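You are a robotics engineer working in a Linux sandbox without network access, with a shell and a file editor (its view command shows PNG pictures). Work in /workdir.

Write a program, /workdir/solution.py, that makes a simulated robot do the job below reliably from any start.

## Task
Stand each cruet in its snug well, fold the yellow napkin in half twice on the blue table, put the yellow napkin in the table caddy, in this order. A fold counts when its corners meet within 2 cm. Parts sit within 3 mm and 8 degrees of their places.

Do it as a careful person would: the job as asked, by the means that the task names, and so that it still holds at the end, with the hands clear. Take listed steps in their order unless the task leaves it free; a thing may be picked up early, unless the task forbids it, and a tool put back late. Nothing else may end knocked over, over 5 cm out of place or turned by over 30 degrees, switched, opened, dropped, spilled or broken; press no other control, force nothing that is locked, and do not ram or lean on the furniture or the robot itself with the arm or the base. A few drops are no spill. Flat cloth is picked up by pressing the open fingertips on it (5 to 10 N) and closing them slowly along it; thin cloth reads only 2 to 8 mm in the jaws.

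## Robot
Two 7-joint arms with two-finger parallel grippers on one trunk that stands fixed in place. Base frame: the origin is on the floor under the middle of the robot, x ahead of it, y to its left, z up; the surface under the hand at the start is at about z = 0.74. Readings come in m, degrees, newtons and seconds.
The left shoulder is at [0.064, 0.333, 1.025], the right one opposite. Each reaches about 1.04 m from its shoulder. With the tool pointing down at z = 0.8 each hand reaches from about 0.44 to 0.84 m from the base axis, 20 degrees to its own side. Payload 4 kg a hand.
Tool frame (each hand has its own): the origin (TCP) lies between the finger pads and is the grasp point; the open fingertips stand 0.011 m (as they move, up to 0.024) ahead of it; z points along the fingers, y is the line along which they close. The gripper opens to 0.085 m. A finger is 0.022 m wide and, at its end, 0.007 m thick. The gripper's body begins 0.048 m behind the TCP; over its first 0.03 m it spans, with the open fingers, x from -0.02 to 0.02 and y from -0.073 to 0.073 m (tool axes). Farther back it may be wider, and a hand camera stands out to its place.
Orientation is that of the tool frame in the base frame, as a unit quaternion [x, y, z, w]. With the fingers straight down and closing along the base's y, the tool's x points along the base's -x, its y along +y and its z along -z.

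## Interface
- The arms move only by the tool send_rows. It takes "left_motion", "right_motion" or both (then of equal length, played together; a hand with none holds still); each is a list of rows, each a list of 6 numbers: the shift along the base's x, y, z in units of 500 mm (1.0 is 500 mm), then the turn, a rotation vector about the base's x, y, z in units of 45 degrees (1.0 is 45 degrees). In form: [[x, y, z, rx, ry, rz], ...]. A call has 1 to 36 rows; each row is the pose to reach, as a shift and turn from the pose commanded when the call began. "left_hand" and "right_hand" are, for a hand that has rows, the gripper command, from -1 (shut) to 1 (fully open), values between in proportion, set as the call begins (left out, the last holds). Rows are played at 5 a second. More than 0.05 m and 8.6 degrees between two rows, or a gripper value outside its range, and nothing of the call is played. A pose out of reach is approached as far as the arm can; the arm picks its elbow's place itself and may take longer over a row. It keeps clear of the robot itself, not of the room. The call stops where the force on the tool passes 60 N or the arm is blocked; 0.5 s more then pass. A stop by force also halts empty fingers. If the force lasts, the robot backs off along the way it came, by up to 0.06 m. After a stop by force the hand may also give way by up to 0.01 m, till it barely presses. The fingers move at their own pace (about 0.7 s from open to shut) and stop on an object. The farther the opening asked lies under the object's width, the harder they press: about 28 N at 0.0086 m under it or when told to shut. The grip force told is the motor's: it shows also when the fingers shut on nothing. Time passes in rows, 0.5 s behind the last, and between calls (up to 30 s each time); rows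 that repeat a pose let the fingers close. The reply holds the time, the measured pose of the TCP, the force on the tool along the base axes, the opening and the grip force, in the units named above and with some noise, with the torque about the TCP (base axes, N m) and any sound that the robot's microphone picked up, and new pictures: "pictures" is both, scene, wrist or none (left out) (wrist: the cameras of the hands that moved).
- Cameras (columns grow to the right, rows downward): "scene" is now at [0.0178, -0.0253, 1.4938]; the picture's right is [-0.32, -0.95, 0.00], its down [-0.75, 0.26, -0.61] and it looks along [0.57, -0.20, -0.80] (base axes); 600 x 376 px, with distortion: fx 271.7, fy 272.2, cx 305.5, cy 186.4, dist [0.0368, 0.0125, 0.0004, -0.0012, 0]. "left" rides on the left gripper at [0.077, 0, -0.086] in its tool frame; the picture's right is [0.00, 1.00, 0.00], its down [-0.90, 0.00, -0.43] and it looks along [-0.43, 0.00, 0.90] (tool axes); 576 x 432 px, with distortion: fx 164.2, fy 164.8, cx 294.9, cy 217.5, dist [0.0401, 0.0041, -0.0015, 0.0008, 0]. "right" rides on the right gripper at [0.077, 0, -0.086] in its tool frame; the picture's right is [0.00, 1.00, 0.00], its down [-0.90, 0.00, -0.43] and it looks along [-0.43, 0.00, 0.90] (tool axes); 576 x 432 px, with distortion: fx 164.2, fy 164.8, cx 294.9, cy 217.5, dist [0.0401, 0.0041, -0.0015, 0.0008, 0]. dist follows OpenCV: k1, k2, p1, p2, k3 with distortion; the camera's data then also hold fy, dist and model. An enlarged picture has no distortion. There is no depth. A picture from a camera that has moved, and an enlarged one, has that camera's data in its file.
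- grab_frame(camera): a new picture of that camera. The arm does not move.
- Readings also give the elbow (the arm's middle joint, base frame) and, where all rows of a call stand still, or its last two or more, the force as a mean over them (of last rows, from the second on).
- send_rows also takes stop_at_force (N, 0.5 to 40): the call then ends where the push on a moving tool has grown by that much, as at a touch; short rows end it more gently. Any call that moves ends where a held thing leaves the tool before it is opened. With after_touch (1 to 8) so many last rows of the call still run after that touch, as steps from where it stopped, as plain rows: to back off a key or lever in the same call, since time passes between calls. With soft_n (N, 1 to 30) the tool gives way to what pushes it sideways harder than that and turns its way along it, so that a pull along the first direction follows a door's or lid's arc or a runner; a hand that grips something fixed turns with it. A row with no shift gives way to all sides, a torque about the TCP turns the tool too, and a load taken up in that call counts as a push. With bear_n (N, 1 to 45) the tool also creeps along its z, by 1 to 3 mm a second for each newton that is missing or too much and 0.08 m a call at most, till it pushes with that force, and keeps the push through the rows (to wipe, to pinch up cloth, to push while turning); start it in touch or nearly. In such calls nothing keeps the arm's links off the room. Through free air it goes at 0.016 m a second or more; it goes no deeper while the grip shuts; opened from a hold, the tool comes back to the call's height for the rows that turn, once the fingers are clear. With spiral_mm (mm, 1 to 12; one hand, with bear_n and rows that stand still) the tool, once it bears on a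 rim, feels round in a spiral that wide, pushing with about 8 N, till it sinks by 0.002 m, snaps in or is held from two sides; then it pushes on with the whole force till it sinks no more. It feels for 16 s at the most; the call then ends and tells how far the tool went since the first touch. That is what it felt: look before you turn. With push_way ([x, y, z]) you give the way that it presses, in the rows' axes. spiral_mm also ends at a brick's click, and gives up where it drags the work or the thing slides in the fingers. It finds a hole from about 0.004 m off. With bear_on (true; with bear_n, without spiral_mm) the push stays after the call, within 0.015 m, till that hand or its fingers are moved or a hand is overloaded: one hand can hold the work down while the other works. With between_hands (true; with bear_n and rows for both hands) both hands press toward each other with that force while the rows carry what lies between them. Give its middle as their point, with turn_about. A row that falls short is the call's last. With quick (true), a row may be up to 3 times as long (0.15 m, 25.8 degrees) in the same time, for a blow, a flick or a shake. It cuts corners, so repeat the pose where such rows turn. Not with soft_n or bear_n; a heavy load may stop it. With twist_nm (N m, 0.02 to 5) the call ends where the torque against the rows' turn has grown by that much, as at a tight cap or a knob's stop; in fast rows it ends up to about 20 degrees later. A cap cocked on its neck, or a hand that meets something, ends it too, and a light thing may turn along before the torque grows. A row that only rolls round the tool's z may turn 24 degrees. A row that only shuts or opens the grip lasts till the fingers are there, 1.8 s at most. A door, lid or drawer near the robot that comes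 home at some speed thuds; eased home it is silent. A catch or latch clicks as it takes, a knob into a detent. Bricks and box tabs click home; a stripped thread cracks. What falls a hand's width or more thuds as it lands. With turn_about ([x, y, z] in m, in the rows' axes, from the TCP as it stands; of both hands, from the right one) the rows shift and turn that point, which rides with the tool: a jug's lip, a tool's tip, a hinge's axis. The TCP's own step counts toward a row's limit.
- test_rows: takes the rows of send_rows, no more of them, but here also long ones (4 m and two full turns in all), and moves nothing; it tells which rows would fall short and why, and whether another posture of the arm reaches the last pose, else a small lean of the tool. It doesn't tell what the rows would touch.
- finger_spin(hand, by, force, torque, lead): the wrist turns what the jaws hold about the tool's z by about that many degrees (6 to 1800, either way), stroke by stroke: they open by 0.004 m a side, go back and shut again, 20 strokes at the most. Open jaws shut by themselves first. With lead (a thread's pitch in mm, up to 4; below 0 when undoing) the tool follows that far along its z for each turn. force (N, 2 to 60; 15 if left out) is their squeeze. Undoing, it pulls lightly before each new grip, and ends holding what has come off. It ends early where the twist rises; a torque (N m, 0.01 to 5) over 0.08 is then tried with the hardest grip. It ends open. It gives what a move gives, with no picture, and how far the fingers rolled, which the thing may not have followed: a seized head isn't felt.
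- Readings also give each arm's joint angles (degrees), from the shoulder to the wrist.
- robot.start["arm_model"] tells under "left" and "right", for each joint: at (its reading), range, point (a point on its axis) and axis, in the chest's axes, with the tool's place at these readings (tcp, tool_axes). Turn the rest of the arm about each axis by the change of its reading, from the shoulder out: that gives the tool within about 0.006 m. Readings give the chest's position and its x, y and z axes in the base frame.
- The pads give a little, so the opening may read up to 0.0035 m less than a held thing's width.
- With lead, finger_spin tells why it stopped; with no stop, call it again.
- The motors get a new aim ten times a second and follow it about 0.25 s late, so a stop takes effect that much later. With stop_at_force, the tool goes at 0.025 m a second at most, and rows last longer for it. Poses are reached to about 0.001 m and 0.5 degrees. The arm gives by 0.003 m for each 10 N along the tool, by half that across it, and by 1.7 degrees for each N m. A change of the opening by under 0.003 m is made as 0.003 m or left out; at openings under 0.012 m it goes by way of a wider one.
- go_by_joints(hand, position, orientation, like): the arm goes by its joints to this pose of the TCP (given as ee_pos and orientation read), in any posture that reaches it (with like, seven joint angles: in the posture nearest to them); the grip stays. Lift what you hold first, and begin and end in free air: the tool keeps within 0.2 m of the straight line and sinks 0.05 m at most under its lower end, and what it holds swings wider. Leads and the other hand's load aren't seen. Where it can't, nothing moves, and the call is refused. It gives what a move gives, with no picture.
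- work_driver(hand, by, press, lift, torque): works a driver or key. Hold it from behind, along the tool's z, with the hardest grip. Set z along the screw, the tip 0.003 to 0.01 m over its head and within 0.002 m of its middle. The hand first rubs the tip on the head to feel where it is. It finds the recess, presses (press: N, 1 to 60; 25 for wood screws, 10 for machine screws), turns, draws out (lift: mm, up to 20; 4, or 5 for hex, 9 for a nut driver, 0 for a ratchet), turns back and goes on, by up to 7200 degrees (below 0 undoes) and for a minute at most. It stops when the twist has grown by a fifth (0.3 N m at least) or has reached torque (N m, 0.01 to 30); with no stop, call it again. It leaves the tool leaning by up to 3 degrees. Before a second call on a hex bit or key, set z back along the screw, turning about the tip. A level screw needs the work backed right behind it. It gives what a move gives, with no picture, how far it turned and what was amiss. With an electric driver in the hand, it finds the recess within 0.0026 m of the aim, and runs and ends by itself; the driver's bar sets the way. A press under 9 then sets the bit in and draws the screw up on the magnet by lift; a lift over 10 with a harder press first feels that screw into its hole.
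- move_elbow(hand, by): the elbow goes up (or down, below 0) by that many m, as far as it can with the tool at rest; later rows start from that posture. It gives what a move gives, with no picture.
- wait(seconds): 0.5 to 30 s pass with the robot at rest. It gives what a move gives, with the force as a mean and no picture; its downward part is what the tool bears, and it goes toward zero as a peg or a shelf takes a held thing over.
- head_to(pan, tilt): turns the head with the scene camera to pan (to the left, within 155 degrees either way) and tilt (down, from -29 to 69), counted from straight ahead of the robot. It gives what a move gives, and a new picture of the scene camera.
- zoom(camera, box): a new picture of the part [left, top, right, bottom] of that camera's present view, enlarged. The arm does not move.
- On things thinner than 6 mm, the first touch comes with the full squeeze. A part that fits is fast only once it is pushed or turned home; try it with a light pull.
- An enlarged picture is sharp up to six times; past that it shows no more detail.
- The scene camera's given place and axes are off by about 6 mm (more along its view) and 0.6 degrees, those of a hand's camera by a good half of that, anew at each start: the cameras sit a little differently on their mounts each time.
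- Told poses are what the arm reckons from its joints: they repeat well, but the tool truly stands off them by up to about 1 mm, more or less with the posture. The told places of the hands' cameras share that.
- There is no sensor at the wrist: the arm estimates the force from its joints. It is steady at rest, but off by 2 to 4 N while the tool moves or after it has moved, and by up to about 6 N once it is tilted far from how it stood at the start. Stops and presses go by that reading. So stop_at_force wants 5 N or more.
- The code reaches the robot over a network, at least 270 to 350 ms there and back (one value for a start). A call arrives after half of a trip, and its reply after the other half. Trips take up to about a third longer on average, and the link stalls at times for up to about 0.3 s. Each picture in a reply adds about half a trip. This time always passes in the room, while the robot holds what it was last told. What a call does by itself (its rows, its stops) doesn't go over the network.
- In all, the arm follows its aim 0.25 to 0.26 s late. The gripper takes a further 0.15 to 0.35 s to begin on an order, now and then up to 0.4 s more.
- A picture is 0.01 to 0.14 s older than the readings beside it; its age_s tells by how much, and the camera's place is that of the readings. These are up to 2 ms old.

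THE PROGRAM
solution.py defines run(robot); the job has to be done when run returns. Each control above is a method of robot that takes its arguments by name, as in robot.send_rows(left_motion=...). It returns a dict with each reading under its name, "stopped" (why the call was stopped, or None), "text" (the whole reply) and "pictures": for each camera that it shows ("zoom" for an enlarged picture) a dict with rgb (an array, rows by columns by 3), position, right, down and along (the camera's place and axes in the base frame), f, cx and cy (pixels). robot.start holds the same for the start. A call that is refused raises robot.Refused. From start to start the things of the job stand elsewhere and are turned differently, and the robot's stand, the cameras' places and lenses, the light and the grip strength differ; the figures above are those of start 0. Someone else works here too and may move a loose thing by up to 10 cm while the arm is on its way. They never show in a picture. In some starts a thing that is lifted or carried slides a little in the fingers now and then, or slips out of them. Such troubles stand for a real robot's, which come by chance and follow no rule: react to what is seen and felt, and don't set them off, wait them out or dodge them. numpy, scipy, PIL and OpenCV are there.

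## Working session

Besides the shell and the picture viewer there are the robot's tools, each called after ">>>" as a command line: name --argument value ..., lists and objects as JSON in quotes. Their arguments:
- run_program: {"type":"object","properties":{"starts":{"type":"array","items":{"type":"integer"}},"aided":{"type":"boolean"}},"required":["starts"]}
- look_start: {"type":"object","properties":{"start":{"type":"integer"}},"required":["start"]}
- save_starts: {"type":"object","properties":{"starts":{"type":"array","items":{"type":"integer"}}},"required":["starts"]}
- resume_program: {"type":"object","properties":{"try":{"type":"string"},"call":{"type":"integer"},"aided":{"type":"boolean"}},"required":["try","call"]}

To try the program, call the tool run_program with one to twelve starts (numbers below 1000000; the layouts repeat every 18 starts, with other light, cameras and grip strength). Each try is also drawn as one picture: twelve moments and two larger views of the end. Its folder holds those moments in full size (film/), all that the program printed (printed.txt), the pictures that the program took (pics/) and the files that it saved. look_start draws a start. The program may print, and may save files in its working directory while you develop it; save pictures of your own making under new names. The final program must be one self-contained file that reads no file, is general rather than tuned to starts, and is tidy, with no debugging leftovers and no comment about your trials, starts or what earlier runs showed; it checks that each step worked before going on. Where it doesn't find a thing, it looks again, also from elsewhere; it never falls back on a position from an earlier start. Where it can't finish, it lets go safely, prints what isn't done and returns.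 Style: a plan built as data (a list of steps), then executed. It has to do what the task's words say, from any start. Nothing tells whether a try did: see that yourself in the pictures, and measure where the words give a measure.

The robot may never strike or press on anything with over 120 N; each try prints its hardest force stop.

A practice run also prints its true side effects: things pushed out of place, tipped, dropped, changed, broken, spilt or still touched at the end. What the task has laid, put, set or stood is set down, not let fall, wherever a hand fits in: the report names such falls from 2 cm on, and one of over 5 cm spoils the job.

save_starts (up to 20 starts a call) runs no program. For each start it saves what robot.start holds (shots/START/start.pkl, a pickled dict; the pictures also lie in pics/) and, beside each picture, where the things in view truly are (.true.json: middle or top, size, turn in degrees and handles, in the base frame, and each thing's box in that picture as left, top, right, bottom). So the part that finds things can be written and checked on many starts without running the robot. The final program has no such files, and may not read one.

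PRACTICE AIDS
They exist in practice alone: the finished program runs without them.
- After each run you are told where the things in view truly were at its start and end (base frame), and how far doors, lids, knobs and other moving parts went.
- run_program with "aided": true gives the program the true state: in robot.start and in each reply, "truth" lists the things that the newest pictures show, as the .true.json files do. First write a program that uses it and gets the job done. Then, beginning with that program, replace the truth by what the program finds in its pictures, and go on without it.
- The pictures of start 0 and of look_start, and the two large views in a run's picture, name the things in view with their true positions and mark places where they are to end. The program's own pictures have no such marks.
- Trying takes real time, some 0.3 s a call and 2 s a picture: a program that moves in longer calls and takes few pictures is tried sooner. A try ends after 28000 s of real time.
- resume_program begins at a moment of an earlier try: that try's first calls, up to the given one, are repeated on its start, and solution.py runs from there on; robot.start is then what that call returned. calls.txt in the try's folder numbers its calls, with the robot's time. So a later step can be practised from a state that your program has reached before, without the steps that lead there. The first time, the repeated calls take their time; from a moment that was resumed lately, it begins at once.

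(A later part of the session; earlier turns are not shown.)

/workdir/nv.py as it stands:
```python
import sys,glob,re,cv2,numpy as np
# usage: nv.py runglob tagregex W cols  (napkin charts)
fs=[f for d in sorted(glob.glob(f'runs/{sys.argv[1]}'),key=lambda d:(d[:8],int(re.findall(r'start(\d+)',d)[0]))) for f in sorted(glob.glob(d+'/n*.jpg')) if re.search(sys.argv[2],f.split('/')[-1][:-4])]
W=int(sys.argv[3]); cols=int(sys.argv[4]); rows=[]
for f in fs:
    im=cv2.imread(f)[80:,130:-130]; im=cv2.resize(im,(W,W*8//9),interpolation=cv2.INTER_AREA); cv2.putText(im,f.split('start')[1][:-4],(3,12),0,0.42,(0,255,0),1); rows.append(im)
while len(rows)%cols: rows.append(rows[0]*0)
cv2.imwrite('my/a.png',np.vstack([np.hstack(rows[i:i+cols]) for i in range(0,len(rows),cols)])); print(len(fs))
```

>>> run_program --starts '[1,2,6,7,8,9,10,12,13,14,15,16]' --aided true

```text
start 1: the program ran to its end; ended at 705 s after 282 calls; force stops 0; side effects: none; picture: runs/029_start1/film.png
truly, at the start (base frame, m): table caddy middle [0.687, 0.049, 0.753], turned 0.0 degrees; oil cruet middle [0.696, -0.572, 0.798], turned -94.0 degrees; vinegar cruet middle [0.69, -0.652, 0.793], turned -94.0 degrees; mustard cruet middle [0.616, -0.566, 0.776], turned -94.0 degrees; salt cruet middle [0.643, -0.622, 0.782], turned -2.0 degrees; pepper cruet middle [0.538, -0.601, 0.779], turned -118.0 degrees; herb cruet middle [0.567, -0.671, 0.776], turned 74.0 degrees; yellow napkin middle [0.655, -0.335, 0.749], its own corners [[0.786, -0.189, 0.741], [0.643, -0.189, 0.741], [0.507, -0.478, 0.741], [0.68, -0.474, 0.741]], 47% lying open; blue table top [0.813, -0.26, 0.74], turned -90.0 degrees; table caddy top [0.687, 0.015, 0.747], turned 0.0 degrees; cork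 tray middle [0.613, -0.606, 0.747], turned -94.0 degrees
truly, at the end (base frame, m): table caddy middle [0.685, 0.047, 0.753], turned 1.0 degrees; oil cruet middle [0.569, 0.159, 0.799], turned -49.0 degrees; vinegar cruet middle [0.625, 0.16, 0.794], turned -77.0 degrees; mustard cruet middle [0.678, 0.161, 0.777], turned -53.0 degrees; salt cruet middle [0.726, 0.162, 0.783], turned 52.0 degrees; pepper cruet middle [0.768, 0.163, 0.78], turned -83.0 degrees; herb cruet middle [0.806, 0.163, 0.777], turned 142.0 degrees; yellow napkin middle [0.692, 0.016, 0.759], its own corners [[0.603, 0.084, 0.75], [0.645, 0.018, 0.747], [0.627, 0.094, 0.751], [0.632, 0.092, 0.748]], 23% lying open; blue table top [0.813, -0.26, 0.74], turned -90.0 degrees; table caddy top [0.686, 0.013, 0.747], turned 1.0 degrees
truly, parts that move: radio tuning knob turns from 0 (shut) to 270 (open) degrees: 0 at the start, 0 to 0 on the way, 0 at the end; radio volume knob turns from 0 (shut) to 270 (open) degrees: 0 at the start, 0 to 0 on the way, 0 at the end; right buffet top drawer slides from 0 (shut) to 290 (open) mm: 0 at the start, 0 to 0 on the way, 0 at the end
fold [349, 169] c1-c0 [4, -4, 1] c2-c3 [0, -10, 3]
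fold [181, 176] c1-c0 [13, 1, 0] c2-c3 [-8, 0, 3] c3-c0 [22, 4, 1] spread 22
fold [274, 203] c1-c0 [43, -66, -3] c2-c3 [-5, 2, 3]
Done: the cruets stand in their wells and the folded napkin lies in the caddy.

start 2: the program ran to its end; ended at 718 s after 290 calls; force stops 0; side effects: none; picture: runs/029_start2/film.png
truly, at the start (base frame, m): table caddy middle [0.612, -0.044, 0.753], turned -88.0 degrees; oil cruet middle [0.665, -0.692, 0.798], turned -123.0 degrees; vinegar cruet middle [0.677, -0.759, 0.793], turned -2.0 degrees; mustard cruet middle [0.578, -0.67, 0.776], turned -90.0 degrees; salt cruet middle [0.429, -0.674, 0.776], turned -113.0 degrees; pepper cruet middle [0.487, -0.761, 0.779], turned -2.0 degrees; herb cruet middle [0.598, -0.734, 0.776], turned -51.0 degrees; yellow napkin middle [0.559, -0.448, 0.749], its own corners [[0.651, -0.274, 0.741], [0.508, -0.31, 0.741], [0.45, -0.62, 0.741], [0.617, -0.576, 0.741]], 47% lying open; blue table top [0.763, -0.36, 0.74], turned -90.0 degrees; table caddy top [0.579, -0.046, 0.747], turned -88.0 degrees; cork tray middle [0.578, -0.71, 0.747], turned -90.0 degrees
truly, at the end (base frame, m): table caddy middle [0.613, -0.043, 0.753], turned -88.0 degrees; oil cruet middle [0.726, 0.075, 0.799], turned -30.0 degrees; vinegar cruet middle [0.726, 0.019, 0.794], turned 134.0 degrees; mustard cruet middle [0.729, -0.034, 0.777], turned 23.0 degrees; salt cruet middle [0.73, -0.082, 0.783], turned 13.0 degrees; pepper cruet middle [0.731, -0.124, 0.78], turned 130.0 degrees; herb cruet middle [0.732, -0.161, 0.777], turned 3.0 degrees; yellow napkin middle [0.589, -0.041, 0.753], its own corners [[0.489, 0.024, 0.748], [0.572, -0.03, 0.748], [0.519, 0.035, 0.749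], [0.519, 0.028, 0.749]], 26% lying open; blue table top [0.763, -0.36, 0.74], turned -90.0 degrees; table caddy top [0.58, -0.044, 0.747], turned -88.0 degrees; cork tray middle [0.578, -0.71, 0.747], turned -90.0 degrees
truly, parts that move: radio tuning knob turns from 0 (shut) to 270 (open) degrees: 0 at the start, 0 to 0 on the way, 0 at the end; radio volume knob turns from 0 (shut) to 270 (open) degrees: 0 at the start, 0 to 0 on the way, 0 at the end
fold [356, 170] c1-c0 [-3, -4, 0] c2-c3 [-6, -6, 1]
fold [179, 177] c1-c0 [12, 1, 0] c2-c3 [-3, 6, 1] c3-c0 [19, -2, 2] spread 19
fold [184, 172] c1-c0 [84, -53, 0] c2-c3 [0, 7, 0] c3-c0 [30, 4, 1] spread 99
Done: the cruets stand in their wells and the folded napkin lies in the caddy.

start 6: the program ran to its end; ended at 670 s after 272 calls; force stops 0; side effects: none; picture: runs/029_start6/film.png
truly, at the start (base frame, m): table caddy middle [0.659, 0.04, 0.753], turned -177.0 degrees; oil cruet middle [0.708, -0.57, 0.798], turned -90.0 degrees; vinegar cruet middle [0.681, -0.665, 0.793], turned 90.0 degrees; mustard cruet middle [0.521, -0.594, 0.776], turned 151.0 degrees; salt cruet middle [0.64, -0.588, 0.782], turned 1.0 degrees; pepper cruet middle [0.576, -0.597, 0.779], turned -14.0 degrees; herb cruet middle [0.614, -0.671, 0.776], turned -133.0 degrees; yellow napkin middle [0.652, -0.314, 0.749], its own corners [[0.757, -0.147, 0.741], [0.614, -0.173, 0.741], [0.527, -0.478, 0.741], [0.699, -0.447, 0.741]], 47% lying open; blue table top [0.813, -0.26, 0.74], turned -90.0 degrees; table caddy top [0.657, 0.074, 0.747], turned -177.0 degrees
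truly, at the end (base frame, m): table caddy middle [0.659, 0.04, 0.753], turned -177.0 degrees; oil cruet middle [0.781, -0.07, 0.799], turned -29.0 degrees; vinegar cruet middle [0.722, -0.072, 0.794], turned 119.0 degrees; mustard cruet middle [0.671, -0.075, 0.777], turned -167.0 degrees; salt cruet middle [0.623, -0.077, 0.783], turned 30.0 degrees; pepper cruet middle [0.58, -0.079, 0.78], turned 13.0 degrees; herb cruet middle [0.543, -0.081, 0.777], turned -74.0 degrees; yellow napkin middle [0.673, 0.072, 0.75], its own corners [[0.58, 0.142, 0.748], [0.594, 0.144, 0.748], [0.598, 0.15, 0.751], [0.599, 0.146, 0.749]], 27% lying open; blue table top [0.813, -0.26, 0.74], turned -90.0 degrees; table caddy top [0.657, 0.074, 0.747], turned -177.0 degrees
truly, parts that move: radio tuning knob turns from 0 (shut) to 270 (open) degrees: 0 at the start, 0 to 0 on the way, 0 at the end; radio volume knob turns from 0 (shut) to 270 (open) degrees: 0 at the start, 0 to 0 on the way, 0 at the end
fold [351, 171] c1-c0 [6, -4, 1] c2-c3 [-3, -5, 2]
fold [179, 175] c1-c0 [13, 1, 0] c2-c3 [-3, 3, 2] c3-c0 [16, 2, 1] spread 16
fold [180, 170] c1-c0 [14, 2, 0] c2-c3 [-1, 4, 2] c3-c0 [19, 4, 1] spread 20
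Done: the cruets stand in their wells and the folded napkin lies in the caddy.

start 7: the program ran to its end; ended at 680 s after 240 calls; force stops 0; side effects: none; picture: runs/029_start7/film.png
truly, at the start (base frame, m): table caddy middle [0.701, 0.062, 0.753], turned 9.0 degrees; oil cruet middle [0.535, -0.587, 0.798], turned -52.0 degrees; vinegar cruet middle [0.732, -0.665, 0.793], turned -170.0 degrees; mustard cruet middle [0.628, -0.57, 0.776], turned -90.0 degrees; salt cruet middle [0.659, -0.635, 0.782], turned -91.0 degrees; pepper cruet middle [0.611, -0.626, 0.779], turned -79.0 degrees; herb cruet middle [0.493, -0.709, 0.77], turned -156.0 degrees; yellow napkin middle [0.609, -0.348, 0.749], its own corners [[0.731, -0.193, 0.741], [0.584, -0.205, 0.741], [0.474, -0.503, 0.741], [0.644, -0.484, 0.741]], 47% lying open; blue table top [0.813, -0.26, 0.74], turned -90.0 degrees; table caddy top [0.706, 0.028, 0.747], turned 9.0 degrees; cork tray middle [0.628, -0.61, 0.747], turned -90.0 degrees
truly, at the end (base frame, m): table caddy middle [0.701, 0.062, 0.753], turned 9.0 degrees; oil cruet middle [0.535, -0.587, 0.798], turned -52.0 degrees; vinegar cruet middle [0.732, -0.592, 0.766], turned 177.0 degrees; mustard cruet middle [0.678, 0.174, 0.777], turned 3.0 degrees; salt cruet middle [0.725, 0.182, 0.783], turned -37.0 degrees; pepper cruet middle [0.611, -0.626, 0.779], turned -79.0 degrees; herb cruet middle [0.804, 0.194, 0.777], turned -81.0 degrees; yellow napkin middle [0.609, -0.348, 0.749], its own corners [[0.731, -0.193, 0.741], [0.584, -0.205, 0.741], [0.474, -0.503, 0.741], [0.644, -0.484, 0.741]], 47% lying open; blue table top [0.813, -0.26, 0.74], turned -90.0 degrees; table caddy top [0.706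, 0.028, 0.747], turned 9.0 degrees
truly, parts that move: radio tuning knob turns from 0 (shut) to 270 (open) degrees: 0 at the start, 0 to 0 on the way, 0 at the end; radio volume knob turns from 0 (shut) to 270 (open) degrees: 0 at the start, 0 to 0 on the way, 0 at the end; right buffet top drawer slides from 0 (shut) to 290 (open) mm: 0 at the start, 0 to 0 on the way, 0 at the end
stand cruet 4 of 6 in its well: the vinegar cruet slipped out of the fingers
stand cruet 4 of 6 in its well: not found: vinegar
stand cruet 4 of 6 in its well: the vinegar cruet is no longer where it stood
stand cruet 4 of 6 in its well: the vinegar cruet was not grasped: the fingers read 0 mm
stand cruet 4 of 6 in its well: the vinegar cruet is no longer where it stood
stand cruet 4 of 6 in its well: the vinegar cruet is no longer where it stood
Not done: stand cruet 4 of 6 in its well; stand cruet 5 of 6 in its well; stand cruet 6 of 6 in its well; find the napkin; fold the napkin in half; check the first fold; turn the folded napkin; fold the napkin in half again; check the second fold; put the napkin in the caddy; check the napkin in the caddy; take the hands away

start 8: the program ran to its end; ended at 1237 s after 461 calls; force stops 0; side effects: none; picture: runs/029_start8/film.png
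truly, at the start (base frame, m): table caddy middle [0.663, 0.056, 0.753], turned -89.0 degrees; oil cruet middle [0.712, -0.573, 0.798], turned -18.0 degrees; vinegar cruet middle [0.655, -0.641, 0.793], turned -103.0 degrees; mustard cruet middle [0.616, -0.579, 0.776], turned 133.0 degrees; salt cruet middle [0.51, -0.562, 0.782], turned -61.0 degrees; pepper cruet middle [0.521, -0.606, 0.779], turned -160.0 degrees; herb cruet middle [0.562, -0.647, 0.776], turned -74.0 degrees; yellow napkin middle [0.64, -0.369, 0.753], its own corners [[0.714, -0.186, 0.741], [0.578, -0.238, 0.741], [0.584, -0.543, 0.747], [0.73, -0.485, 0.755]], 43% lying open; blue table top [0.813, -0.26, 0.74], turned -90.0 degrees; table caddy top [0.629, 0.055, 0.747], turned -89.0 degrees; cork tray middle [0.628, -0.587, 0.747], turned -74.0 degrees
truly, at the end (base frame, m): table caddy middle [0.663, 0.055, 0.753], turned -89.0 degrees; oil cruet middle [0.775, 0.174, 0.799], turned 11.0 degrees; vinegar cruet middle [0.777, 0.116, 0.794], turned -33.0 degrees; mustard cruet middle [0.778, 0.064, 0.777], turned -128.0 degrees; salt cruet middle [0.779, 0.015, 0.783], turned 16.0 degrees; pepper cruet middle [0.779, -0.026, 0.78], turned -57.0 degrees; herb cruet middle [0.78, -0.063, 0.777], turned -22.0 degrees; yellow napkin middle [0.635, 0.063, 0.75], its own corners [[0.54, 0.139, 0.748], [0.555, 0.14, 0.748], [0.562, 0.143, 0.75], [0.561, 0.138, 0.75]], 27% lying open; blue table top [0.813, -0.26, 0.74], turned -90.0 degrees; table caddy top [0.629, 0.055, 0.747], turned -89.0 degrees
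truly, parts that move: radio tuning knob turns from 0 (shut) to 270 (open) degrees: 0 at the start, 0 to 0 on the way, 0 at the end; radio volume knob turns from 0 (shut) to 270 (open) degrees: 0 at the start, 0 to 0 on the way, 0 at the end; right buffet top drawer slides from 0 (shut) to 290 (open) mm: 0 at the start, 0 to 0 on the way, 0 at the end
fold the napkin in half: the napkin's side was not caught
fold the napkin in half: the napkin's near side does not come to lie along the table's edge
fold [352, 172] c1-c0 [1, -2, 1] c2-c3 [-1, -2, 0]
fold [178, 174] c1-c0 [10, -1, 0] c2-c3 [-1, 5, 0] c3-c0 [13, -9, 1] spread 16
fold [179, 172] c1-c0 [15, 1, 0] c2-c3 [1, 5, 0] c3-c0 [21, -1, 2] spread 22
Done: the cruets stand in their wells and the folded napkin lies in the caddy.

start 9: the program ran to its end; ended at 897 s after 397 calls; force stops 0; side effects: none; picture: runs/029_start9/film.png
truly, at the start (base frame, m): table caddy middle [0.667, 0.086, 0.753], turned -92.0 degrees; oil cruet middle [0.649, -0.57, 0.798], turned -36.0 degrees; vinegar cruet middle [0.736, -0.65, 0.793], turned -171.0 degrees; mustard cruet middle [0.55, -0.606, 0.776], turned 7.0 degrees; salt cruet middle [0.531, -0.554, 0.782], turned -77.0 degrees; pepper cruet middle [0.485, -0.603, 0.773], turned -163.0 degrees; herb cruet middle [0.647, -0.65, 0.776], turned 21.0 degrees; yellow napkin middle [0.704, -0.313, 0.75], its own corners [[0.841, -0.173, 0.741], [0.701, -0.168, 0.741], [0.552, -0.451, 0.741], [0.723, -0.453, 0.741]], 46% lying open; blue table top [0.813, -0.26, 0.74], turned -90.0 degrees; table caddy top [0.634, 0.087, 0.747], turned -92.0 degrees
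truly, at the end (base frame, m): table caddy middle [0.667, 0.086, 0.753], turned -92.0 degrees; oil cruet middle [0.785, 0.198, 0.799], turned -9.0 degrees; vinegar cruet middle [0.784, 0.14, 0.794], turned -111.0 degrees; mustard cruet middle [0.783, 0.088, 0.777], turned 107.0 degrees; salt cruet middle [0.78, 0.039, 0.783], turned -6.0 degrees; pepper cruet middle [0.779, -0.003, 0.78], turned -66.0 degrees; herb cruet middle [0.778, -0.04, 0.777], turned 92.0 degrees; yellow napkin middle [0.64, 0.088, 0.759], its own corners [[0.55, 0.126, 0.748], [0.575, 0.078, 0.747], [0.583, 0.164, 0.748], [0.583, 0.16, 0.748]], 22% lying open; blue table top [0.813, -0.26, 0.74], turned -90.0 degrees; table caddy top [0.634, 0.087, 0.747], turned -92.0 degrees
truly, parts that move: radio tuning knob turns from 0 (shut) to 270 (open) degrees: 0 at the start, 0 to 0 on the way, 0 at the end; radio volume knob turns from 0 (shut) to 270 (open) degrees: 0 at the start, 0 to 0 on the way, 0 at the end; right buffet top drawer slides from 0 (shut) to 290 (open) mm: 0 at the start, 0 to 0 on the way, 0 at the end
fold [352, 171] c1-c0 [-4, -4, 0] c2-c3 [-7, -5, 1]
fold [180, 174] c1-c0 [8, -3, 0] c2-c3 [-2, 12, 4] c3-c0 [19, -12, 6] spread 23
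put the napkin in the caddy: the napkin does not come to lie at the table's edge
put the napkin in the caddy: the napkin does not come to lie at the table's edge
fold [175, 166] c1-c0 [25, -48, -1] c2-c3 [0, 4, 0] c3-c0 [33, 34, 0] spread 86
Done: the cruets stand in their wells and the folded napkin lies in the caddy.

start 10: the program ran to its end; ended at 716 s after 281 calls; force stops 0; side effects: none; picture: runs/029_start10/film.png
truly, at the start (base frame, m): table caddy middle [0.622, -0.005, 0.753], turned -94.0 degrees; oil cruet middle [0.727, -0.587, 0.798], turned 83.0 degrees; vinegar cruet middle [0.711, -0.664, 0.793], turned -89.0 degrees; mustard cruet middle [0.645, -0.617, 0.776], turned 98.0 degrees; salt cruet middle [0.644, -0.681, 0.782], turned -34.0 degrees; pepper cruet middle [0.55, -0.586, 0.779], turned -89.0 degrees; herb cruet middle [0.489, -0.598, 0.77], turned -150.0 degrees; yellow napkin middle [0.616, -0.415, 0.751], its own corners [[0.705, -0.239, 0.742], [0.566, -0.279, 0.741], [0.564, -0.583, 0.75], [0.684, -0.545, 0.748]], 44% lying open; blue table top [0.813, -0.31, 0.74], turned -90.0 degrees; table caddy top [0.588, -0.003, 0.747], turned -94.0 degrees; cork tray middle [0.631, -0.625, 0.747], turned -89.0 degrees
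truly, at the end (base frame, m): table caddy middle [0.622, -0.005, 0.753], turned -94.0 degrees; oil cruet middle [0.745, 0.102, 0.799], turned 157.0 degrees; vinegar cruet middle [0.741, 0.046, 0.794], turned -3.0 degrees; mustard cruet middle [0.736, -0.007, 0.777], turned -161.0 degrees; salt cruet middle [0.732, -0.055, 0.783], turned 109.0 degrees; pepper cruet middle [0.73, -0.096, 0.78], turned 17.0 degrees; herb cruet middle [0.728, -0.135, 0.777], turned -101.0 degrees; yellow napkin middle [0.588, -0.001, 0.761], its own corners [[0.505, 0.033, 0.748], [0.542, 0.031, 0.748], [0.535, 0.075, 0.748], [0.531, 0.071, 0.75]], 22% lying open; blue table top [0.813, -0.31, 0.74], turned -90.0 degrees; table caddy top [0.588, -0.003, 0.747], turned -94.0 degrees
truly, parts that move: radio tuning knob turns from 0 (shut) to 270 (open) degrees: 0 at the start, 0 to 0 on the way, 0 at the end; radio volume knob turns from 0 (shut) to 270 (open) degrees: 0 at the start, 0 to 0 on the way, 0 at the end
fold [354, 171] c1-c0 [-1, -2, 0] c2-c3 [-1, 1, 0]
fold [179, 175] c1-c0 [8, -3, 0] c2-c3 [-3, 13, 1] c3-c0 [19, -13, 5] spread 24
fold [172, 157] c1-c0 [37, -2, 0] c2-c3 [4, 4, -2] c3-c0 [26, 38, 2] spread 52
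Done: the cruets stand in their wells and the folded napkin lies in the caddy.

start 12: the program ran to its end; ended at 688 s after 274 calls; force stops 0; side effects: none; picture: runs/029_start12/film.png
truly, at the start (base frame, m): table caddy middle [0.613, -0.018, 0.753], turned -91.0 degrees; oil cruet middle [0.714, -0.583, 0.798], turned -84.0 degrees; vinegar cruet middle [0.723, -0.663, 0.793], turned -84.0 degrees; mustard cruet middle [0.557, -0.594, 0.776], turned 136.0 degrees; salt cruet middle [0.664, -0.678, 0.782], turned 102.0 degrees; pepper cruet middle [0.485, -0.643, 0.773], turned 59.0 degrees; herb cruet middle [0.597, -0.686, 0.776], turned 21.0 degrees; yellow napkin middle [0.652, -0.364, 0.749], its own corners [[0.757, -0.197, 0.741], [0.615, -0.223, 0.741], [0.527, -0.528, 0.741], [0.7, -0.497, 0.741]], 47% lying open; blue table top [0.813, -0.31, 0.74], turned -90.0 degrees; table caddy top [0.579, -0.017, 0.747], turned -91.0 degrees; cork tray middle [0.639, -0.632, 0.747], turned -84.0 degrees
truly, at the end (base frame, m): table caddy middle [0.613, -0.018, 0.753], turned -91.0 degrees; oil cruet middle [0.731, 0.096, 0.799], turned -10.0 degrees; vinegar cruet middle [0.73, 0.038, 0.794], turned -17.0 degrees; mustard cruet middle [0.729, -0.014, 0.777], turned -111.0 degrees; salt cruet middle [0.727, -0.061, 0.783], turned -157.0 degrees; pepper cruet middle [0.726, -0.105, 0.78], turned 171.0 degrees; herb cruet middle [0.725, -0.142, 0.777], turned 70.0 degrees; yellow napkin middle [0.59, -0.014, 0.751], its own corners [[0.498, 0.056, 0.749], [0.514, 0.06, 0.748], [0.519, 0.063, 0.751], [0.523, 0.062, 0.749]], 26% lying open; blue table top [0.813, -0.31, 0.74], turned -90.0 degrees; table caddy top [0.579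, -0.017, 0.747], turned -91.0 degrees
truly, parts that move: radio tuning knob turns from 0 (shut) to 270 (open) degrees: 0 at the start, 0 to 0 on the way, 0 at the end; radio volume knob turns from 0 (shut) to 270 (open) degrees: 0 at the start, 0 to 0 on the way, 0 at the end
fold [350, 169] c1-c0 [6, -4, 1] c2-c3 [1, -6, 2]
fold [179, 176] c1-c0 [12, 1, 0] c2-c3 [-5, 0, 2] c3-c0 [18, 0, 2] spread 18
fold [179, 171] c1-c0 [16, 4, -1] c2-c3 [-4, 1, 2] c3-c0 [25, 6, 0] spread 26
Done: the cruets stand in their wells and the folded napkin lies in the caddy.

start 13: the program ran to its end; ended at 802 s after 328 calls; force stops 0; side effects: none; picture: runs/029_start13/film.png
truly, at the start (base frame, m): table caddy middle [0.68, 0.06, 0.753], turned -176.0 degrees; oil cruet middle [0.71, -0.559, 0.798], turned 120.0 degrees; vinegar cruet middle [0.723, -0.652, 0.793], turned -74.0 degrees; mustard cruet middle [0.645, -0.597, 0.776], turned 153.0 degrees; salt cruet middle [0.618, -0.677, 0.782], turned 63.0 degrees; pepper cruet middle [0.539, -0.689, 0.779], turned -7.0 degrees; herb cruet middle [0.536, -0.56, 0.77], turned -141.0 degrees; yellow napkin middle [0.666, -0.368, 0.749], its own corners [[0.773, -0.203, 0.741], [0.632, -0.226, 0.741], [0.539, -0.53, 0.741], [0.71, -0.503, 0.741]], 47% lying open; blue table top [0.813, -0.26, 0.74], turned -90.0 degrees; table caddy top [0.677, 0.094, 0.747], turned -176.0 degrees; cork tray middle [0.635, -0.635, 0.747], turned -74.0 degrees
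truly, at the end (base frame, m): table caddy middle [0.682, 0.061, 0.753], turned -175.0 degrees; oil cruet middle [0.807, -0.042, 0.799], turned -133.0 degrees; vinegar cruet middle [0.751, -0.048, 0.794], turned -15.0 degrees; mustard cruet middle [0.698, -0.052, 0.777], turned -179.0 degrees; salt cruet middle [0.65, -0.057, 0.783], turned 111.0 degrees; pepper cruet middle [0.607, -0.061, 0.78], turned 38.0 degrees; herb cruet middle [0.57, -0.063, 0.777], turned -88.0 degrees; yellow napkin middle [0.686, 0.091, 0.759], its own corners [[0.591, 0.136, 0.748], [0.628, 0.08, 0.747], [0.617, 0.169, 0.748], [0.618, 0.165, 0.748]], 23% lying open; blue table top [0.813, -0.26, 0.74], turned -90.0 degrees; table caddy top [0.679, 0.095, 0.747], turned -175.0 degrees
truly, parts that move: radio tuning knob turns from 0 (shut) to 270 (open) degrees: 0 at the start, 0 to 0 on the way, 0 at the end; radio volume knob turns from 0 (shut) to 270 (open) degrees: 0 at the start, 0 to 0 on the way, 0 at the end
stand cruet 6 of 6 in its well: the oil cruet is not seen in its well
stand cruet 6 of 6 in its well: the oil cruet is not seen in its well
fold [350, 170] c1-c0 [5, -4, 1] c2-c3 [-3, -7, 2]
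fold [178, 175] c1-c0 [13, 0, 0] c2-c3 [-5, 2, 3] c3-c0 [18, 1, 1] spread 18
fold [188, 159] c1-c0 [37, -56, -1] c2-c3 [-1, 4, 0] c3-c0 [27, 29, 0] spread 90
Done: the cruets stand in their wells and the folded napkin lies in the caddy.

start 14: the program ran to its end; ended at 747 s after 294 calls; force stops 0; side effects: none; picture: runs/029_start14/film.png
truly, at the start (base frame, m): table caddy middle [0.674, 0.017, 0.753], turned -99.0 degrees; oil cruet middle [0.716, -0.596, 0.798], turned -82.0 degrees; vinegar cruet middle [0.727, -0.675, 0.793], turned -82.0 degrees; mustard cruet middle [0.637, -0.607, 0.776], turned -82.0 degrees; salt cruet middle [0.668, -0.69, 0.782], turned -122.0 degrees; pepper cruet middle [0.529, -0.606, 0.779], turned -109.0 degrees; herb cruet middle [0.608, -0.692, 0.776], turned -157.0 degrees; yellow napkin middle [0.649, -0.391, 0.749], its own corners [[0.748, -0.221, 0.741], [0.6, -0.252, 0.741], [0.534, -0.561, 0.741], [0.7, -0.521, 0.741]], 47% lying open; blue table top [0.813, -0.31, 0.74], turned -90.0 degrees; table caddy top [0.641, 0.022, 0.747], turned -99.0 degrees; cork tray middle [0.642, -0.647, 0.747], turned -82.0 degrees
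truly, at the end (base frame, m): table caddy middle [0.674, 0.017, 0.753], turned -99.0 degrees; oil cruet middle [0.805, 0.113, 0.799], turned -29.0 degrees; vinegar cruet middle [0.796, 0.056, 0.794], turned 15.0 degrees; mustard cruet middle [0.787, 0.004, 0.777], turned 19.0 degrees; salt cruet middle [0.78, -0.042, 0.783], turned -40.0 degrees; pepper cruet middle [0.773, -0.084, 0.78], turned 1.0 degrees; herb cruet middle [0.767, -0.122, 0.777], turned -107.0 degrees; yellow napkin middle [0.649, 0.014, 0.753], its own corners [[0.555, 0.092, 0.755], [0.629, 0.119, 0.748], [0.603, 0.113, 0.748], [0.607, 0.074, 0.749]], 28% lying open; blue table top [0.813, -0.31, 0.74], turned -90.0 degrees; table caddy top [0.641, 0.022, 0.747], turned -99.0 degrees
truly, parts that move: radio tuning knob turns from 0 (shut) to 270 (open) degrees: 0 at the start, 0 to 0 on the way, 0 at the end; radio volume knob turns from 0 (shut) to 270 (open) degrees: 0 at the start, 0 to 0 on the way, 0 at the end; right buffet top drawer slides from 0 (shut) to 290 (open) mm: 0 at the start, 0 to 0 on the way, 0 at the end
fold [350, 171] c1-c0 [4, -5, 1] c2-c3 [-6, -6, 3]
fold [180, 176] c1-c0 [14, 2, 0] c2-c3 [-6, 5, 2] c3-c0 [16, 0, 2] spread 16
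fold [205, 174] c1-c0 [74, 29, -6] c2-c3 [-4, 37, -1] c3-c0 [52, -17, -5] spread 80
fold [207, 174] c1-c0 [75, 28, -7] c2-c3 [-3, 38, -1] c3-c0 [52, -17, -6] spread 80
fold [207, 174] c1-c0 [74, 27, -7] c2-c3 [-4, 39, -1] c3-c0 [52, -18, -6] spread 79
Done: the cruets stand in their wells and the folded napkin lies in the caddy.

start 15: the program ran to its end; ended at 791 s after 314 calls; force stops 0; side effects: none; picture: runs/029_start15/film.png
truly, at the start (base frame, m): table caddy middle [0.616, 0.08, 0.753], turned 82.0 degrees; oil cruet middle [0.708, -0.57, 0.798], turned -90.0 degrees; vinegar cruet middle [0.723, -0.654, 0.793], turned -103.0 degrees; mustard cruet middle [0.628, -0.57, 0.776], turned -90.0 degrees; salt cruet middle [0.628, -0.65, 0.782], turned -90.0 degrees; pepper cruet middle [0.582, -0.668, 0.779], turned -164.0 degrees; herb cruet middle [0.729, -0.512, 0.77], turned -23.0 degrees; yellow napkin middle [0.652, -0.314, 0.749], its own corners [[0.757, -0.147, 0.741], [0.615, -0.173, 0.741], [0.527, -0.478, 0.741], [0.7, -0.447, 0.741]], 47% lying open; blue table top [0.813, -0.26, 0.74], turned -90.0 degrees; table caddy top [0.649, 0.075, 0.747], turned 82.0 degrees; cork tray middle [0.628, -0.61, 0.747], turned -90.0 degrees
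truly, at the end (base frame, m): table caddy middle [0.616, 0.08, 0.753], turned 82.0 degrees; oil cruet middle [0.487, -0.02, 0.799], turned -3.0 degrees; vinegar cruet middle [0.494, 0.036, 0.794], turned -36.0 degrees; mustard cruet middle [0.502, 0.089, 0.777], turned -3.0 degrees; salt cruet middle [0.508, 0.136, 0.783], turned 5.0 degrees; pepper cruet middle [0.514, 0.177, 0.78], turned -93.0 degrees; herb cruet middle [0.519, 0.215, 0.777], turned 101.0 degrees; yellow napkin middle [0.655, 0.076, 0.751], its own corners [[0.564, -0.003, 0.75], [0.577, -0.006, 0.748], [0.562, 0.028, 0.75], [0.563, 0.029, 0.749]], 27% lying open; blue table top [0.813, -0.26, 0.74], turned -90.0 degrees; table caddy top [0.649, 0.075, 0.747], turned 82.0 degrees
truly, parts that move: radio tuning knob turns from 0 (shut) to 270 (open) degrees: 0 at the start, 0 to 0 on the way, 0 at the end
fold [352, 171] c1-c0 [6, -5, 1] c2-c3 [-2, -5, 1]
fold [179, 175] c1-c0 [10, -2, 0] c2-c3 [-3, 4, 1] c3-c0 [17, 0, 2] spread 17
put the napkin in the caddy: the caddy is not in sight
fold [175, 172] c1-c0 [13, -3, -2] c2-c3 [-1, -1, 1] c3-c0 [-1, 32, -1] spread 38
Done: the cruets stand in their wells and the folded napkin lies in the caddy.

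start 16: the program ran to its end; ended at 299 s after 128 calls; force stops 0; side effects: none; picture: runs/029_start16/film.png
truly, at the start (base frame, m): table caddy middle [0.675, 0.058, 0.753], turned -94.0 degrees; oil cruet middle [0.682, -0.556, 0.798], turned 163.0 degrees; vinegar cruet middle [0.507, -0.625, 0.793], turned -167.0 degrees; mustard cruet middle [0.629, -0.635, 0.776], turned 45.0 degrees; salt cruet middle [0.711, -0.656, 0.782], turned -11.0 degrees; pepper cruet middle [0.553, -0.599, 0.779], turned -161.0 degrees; herb cruet middle [0.586, -0.686, 0.776], turned 111.0 degrees; yellow napkin middle [0.643, -0.352, 0.749], its own corners [[0.76, -0.193, 0.741], [0.619, -0.207, 0.741], [0.507, -0.505, 0.741], [0.681, -0.489, 0.741]], 48% lying open; blue table top [0.813, -0.26, 0.74], turned -90.0 degrees; table caddy top [0.642, 0.061, 0.747], turned -94.0 degrees; cork tray middle [0.624, -0.639, 0.747], turned -68.0 degrees
truly, at the end (base frame, m): table caddy middle [0.675, 0.058, 0.753], turned -94.0 degrees; oil cruet middle [0.682, -0.556, 0.798], turned 163.0 degrees; vinegar cruet middle [0.795, 0.11, 0.794], turned -143.0 degrees; mustard cruet middle [0.791, 0.057, 0.777], turned 142.0 degrees; salt cruet middle [0.788, 0.009, 0.783], turned 41.0 degrees; pepper cruet middle [0.785, -0.033, 0.78], turned -61.0 degrees; herb cruet middle [0.782, -0.071, 0.777], turned 165.0 degrees; yellow napkin middle [0.643, -0.352, 0.749], its own corners [[0.76, -0.193, 0.741], [0.619, -0.207, 0.741], [0.507, -0.505, 0.741], [0.681, -0.489, 0.741]], 48% lying open; blue table top [0.813, -0.26, 0.74], turned -90.0 degrees; table caddy top [0.642, 0.061, 0.747], turned -94.0 degrees; blue t-shirt middle [1.069, 0.116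, 0.773], its own corners (two of the hem, then the upper outer ends) [[1.004, 0.114, 0.741], [1.058, 0.11, 0.741], [1.105, 0.018, 0.741], [1.016, 0.189, 0.741]], the middle of its top edge [1.136, 0.105, 0.742], 18% lying open
truly, parts that move: radio tuning knob turns from 0 (shut) to 270 (open) degrees: 0 at the start, 0 to 0 on the way, 0 at the end; radio volume knob turns from 0 (shut) to 270 (open) degrees: 0 at the start, 0 to 0 on the way, 0 at the end
stand cruet 6 of 6 in its well: there is no room for the hand at the oil cruet
stand cruet 6 of 6 in its well: there is no room for the hand at the oil cruet
stand cruet 6 of 6 in its well: there is no room for the hand at the oil cruet
stand cruet 6 of 6 in its well: there is no room for the hand at the oil cruet
stand cruet 6 of 6 in its well: there is no room for the hand at the oil cruet
stand cruet 6 of 6 in its well: there is no room for the hand at the oil cruet
Not done: stand cruet 6 of 6 in its well; find the napkin; fold the napkin in half; check the first fold; turn the folded napkin; fold the napkin in half again; check the second fold; put the napkin in the caddy; check the napkin in the caddy; take the hands away
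```

```bash
cd /workdir; for s in 1 2 6 9 14; do echo == $s; grep -h "^R" runs/029_start$s/log.txt | awk '/R fold/{n++} n==2' | grep -v -E "R option|R tips" | cut -c3-190; done | head -90; python nv.py '029_start*' 'incaddy' 300 6
```

```text
== 1
fold [181, 176] c1-c0 [13, 1, 0] c2-c3 [-8, 0, 3] c3-c0 [22, 4, 1] spread 22
edge [[36, -243], [44, -373]] [[31, -223], [42, -393]] true [[30, -226, 1], [43, -225, 1], [44, -222, 5], [52, -222, 2]]
edge [[0, -200], [3, -329]] [[-4, -180], [1, -349]] true [[-6, -184, 1], [8, -182, 1], [8, -178, 4], [15, -179, 2]]
edge [[-18, -179], [-13, -310]] [[-24, -159], [-14, -330]] true [[-25, -164, 1], [-12, -163, 1], [-11, -159, 4], [-4, -160, 2]]
bare 0
taken [0.0029] [[-24, -159], [-14, -330]] true [[-25, -168, 7], [-13, -166, 3], [-11, -160, 9], [-5, -163, 2]]
hold [0.0029]
hold [0.0029]
hold [0.0029]
caddy [-0.004 -0.024  0.   ] 0.73
hold [0.0029]
caddy [0. 0. 0.] 0.63
hold [0.0029]
laid [[156, 76, 13], [201, 17, 7], [180, 90, 12], [185, 89, 10]]
caddy [ 0.002 -0.002 -1.5  ] 1.14
== 2
fold [179, 177] c1-c0 [12, 1, 0] c2-c3 [-3, 6, 1] c3-c0 [19, -2, 2] spread 19
edge [[32, -342], [45, -477]] [[28, -322], [45, -497]] true [[27, -326, 1], [39, -325, 1], [43, -322, 4], [46, -327, 3]]
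edge [[-18, -269], [-11, -400]] [[-21, -249], [-12, -420]] true [[-23, -254, 1], [-11, -254, 1], [-7, -250, 4], [-4, -257, 3]]
edge [[12, -256], [10, -387]] [[9, -236], [7, -407]] true [[9, -240, 1], [20, -241, 1], [25, -237, 4], [27, -244, 3]]
edge [[-14, -254], [-14, -385]] [[-17, -234], [-16, -405]] true [[-18, -239, 1], [-6, -239, 1], [-2, -236, 4], [1, -242, 3]]
bare 0
taken [0.0023] [[-17, -234], [-16, -405]] true [[-18, -241, 10], [-8, -242, 4], [-2, -237, 8], [0, -244, 6]]
hold [0.0023]
hold [0.0023]
hold [0.0023]
caddy [0.01  0.012 1.5  ] 0.69
hold [0.0023]
caddy [-0.004  0.002 -1.5  ] 0.83
hold [0.0023]
laid [[99, 24, 23], [178, -29, 8], [122, 34, 12], [123, 27, 12]]
caddy [ 0.    -0.002  0.   ] 1.44
== 6
fold [179, 175] c1-c0 [13, 1, 0] c2-c3 [-3, 3, 2] c3-c0 [16, 2, 1] spread 16
edge [[33, -247], [42, -379]] [[28, -227], [41, -399]] true [[29, -234, 1], [42, -233, 1], [42, -229, 4], [45, -232, 2]]
edge [[-20, -179], [-18, -312]] [[-25, -159], [-20, -332]] true [[-24, -167, 1], [-11, -167, 1], [-11, -163, 4], [-8, -167, 2]]
bare 0
taken [0.0032] [[-25, -159], [-20, -332]] true [[-22, -170, 14], [-11, -170, 6], [-9, -164, 14], [-6, -168, 11]]
hold [0.0032]
hold [0.0032]
hold [0.0032]
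caddy [ 0.02  -0.012  0.   ] 1.09
hold [0.0032]
caddy [0. 0. 0.] 0.96
hold [0.0032]
laid [[143, 140, 31], [151, 141, 14], [159, 150, 27], [160, 145, 24]]
caddy [-0.008  0.004  0.   ] 1.33
== 9
fold [180, 174] c1-c0 [8, -3, 0] c2-c3 [-2, 12, 4] c3-c0 [19, -12, 6] spread 23
edge [[35, -202], [45, -330]] [[31, -182], [45, -350]] true [[32, -182, 1], [40, -185, 1], [49, -181, 11], [51, -193, 7]]
edge [[-12, -144], [-9, -274]] [[-17, -124], [-10, -294]] true [[-18, -125, 1], [-10, -129, 0], [-1, -126, 6], [0, -138, 3]]
edge [[-4, -140], [-5, -269]] [[-7, -120], [-6, -289]] true [[-11, -120, 1], [-3, -124, 1], [6, -122, 6], [7, -133, 3]]
edge [[-7, -139], [-5, -268]] [[-11, -119], [-6, -288]] true [[-13, -120, 1], [-5, -124, 1], [4, -121, 6], [5, -133, 3]]
edge [[-12, -136], [-11, -266]] [[-17, -116], [-13, -286]] true [[-19, -117, 1], [-11, -120, 0], [-2, -118, 6], [-1, -129, 3]]
edge [[-2, -134], [1, -262]] [[-5, -114], [-1, -282]] true [[-7, -114, 1], [1, -118, 1], [11, -115, 6], [11, -126, 3]]
FAIL put the napkin in the caddy the napkin does not come to lie at the table's edge
edge [[-17, -127], [-18, -257]] [[-20, -107], [-19, -277]] true [[-24, -109, -3], [-16, -113, -3], [-7, -110, 7], [-7, -122, 3]]
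edge [[-4, -120], [-8, -249]] [[-8, -100], [-11, -269]] true [[-8, -100, 1], [-1, -105, 1], [10, -102, 6], [9, -114, 3]]
edge [[-8, -120], [-11, -248]] [[-12, -100], [-12, -268]] true [[-13, -100, 1], [-5, -104, 1], [5, -101, 7], [4, -114, 3]]
edge [[3, -119], [2, -246]] [[0, -99], [1, -266]] true [[2, -98, 1], [9, -102, 1], [20, -99, 6], [19, -111, 3]]
edge [[-2, -115], [-1, -247]] [[-5, -95], [-2, -267]] true [[-6, -98, 1], [2, -102, 1], [12, -98, 8], [11, -111, 3]]
edge [[-1, -117], [-1, -246]] [[-3, -97], [-2, -266]] true [[-6, -98, 1], [2, -102, 1], [12, -98, 8], [11, -111, 3]]
FAIL put the napkin in the caddy the napkin does not come to lie at the table's edge
edge [[-9, -117], [-6, -248]] [[-14, -97], [-8, -268]] true [[-14, -99, 1], [-6, -103, 1], [4, -99, 8], [4, -111, 3]]
edge [[6, -115], [4, -244]] [[4, -95], [3, -264]] true [[4, -95, 1], [12, -99, 1], [24, -96, 8], [22, -108, 3]]
edge [[2, -115], [0, -244]] [[0, -95], [-1, -264]] true [[-3, -95, 1], [5, -99, 1], [13, -98, 6], [15, -109, 3]]
edge [[-8, -115], [-9, -245]] [[-12, -95], [-10, -265]] true [[-14, -97, 1], [-6, -100, 1], [3, -99, 8], [4, -110, 3]]
edge [[-6, -119], [2, -248]] [[-9, -99], [1, -268]] true [[-10, -97, 1], [-2, -101, 1], [10, -103, 8], [10, -110, 5]]
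edge [[-15, -118], [-13, -246]] [[-18, -98], [-15, -266]] true [[-18, -95, 1], [-10, -99, 0], [1, -100, 8], [0, -108, 5]]
bare 0
taken [0.0029] [[-18, -98], [-15, -266]] true [[-20, -97, 6], [-12, -101, 3], [-1, -100, 9], [-1, -109, 5]]
hold [0.0025]
hold [0.0025]
hold [0.0025]
caddy [ 0.    -0.008 -1.5  ] 0.85
hold [0.0025]
caddy [-0.002  0.002  0.   ] 0.93
hold [0.0025]
laid [[107, 125, 8], [133, 80, 7], [139, 165, 8], [140, 161, 9]]
caddy [ 0.    -0.004  0.   ] 1.39
== 14
fold [180, 176] c1-c0 [14, 2, 0] c2-c3 [-6, 5, 2] c3-c0 [16, 0, 2] spread 16
edge [[32, -278], [37, -411]] [[28, -258], [37, -431]] true [[30, -266, 1], [44, -264, 1], [40, -261, 5], [46, -266, 3]]
edge [[-17, -219], [-13, -351]] [[-22, -199], [-13, -371]] true [[-19, -205, 1], [-5, -204, 1], [-9, -201, 5], [-3, -206, 3]]
bare 0
taken [0.0025] [[-22, -199], [-13, -371]] true [[-21, -207, 7], [-7, -206, 2], [-11, -203, 6], [-5, -208, 4]]
hold [0.0025]
hold [0.002]
hold [0.002]
12
```

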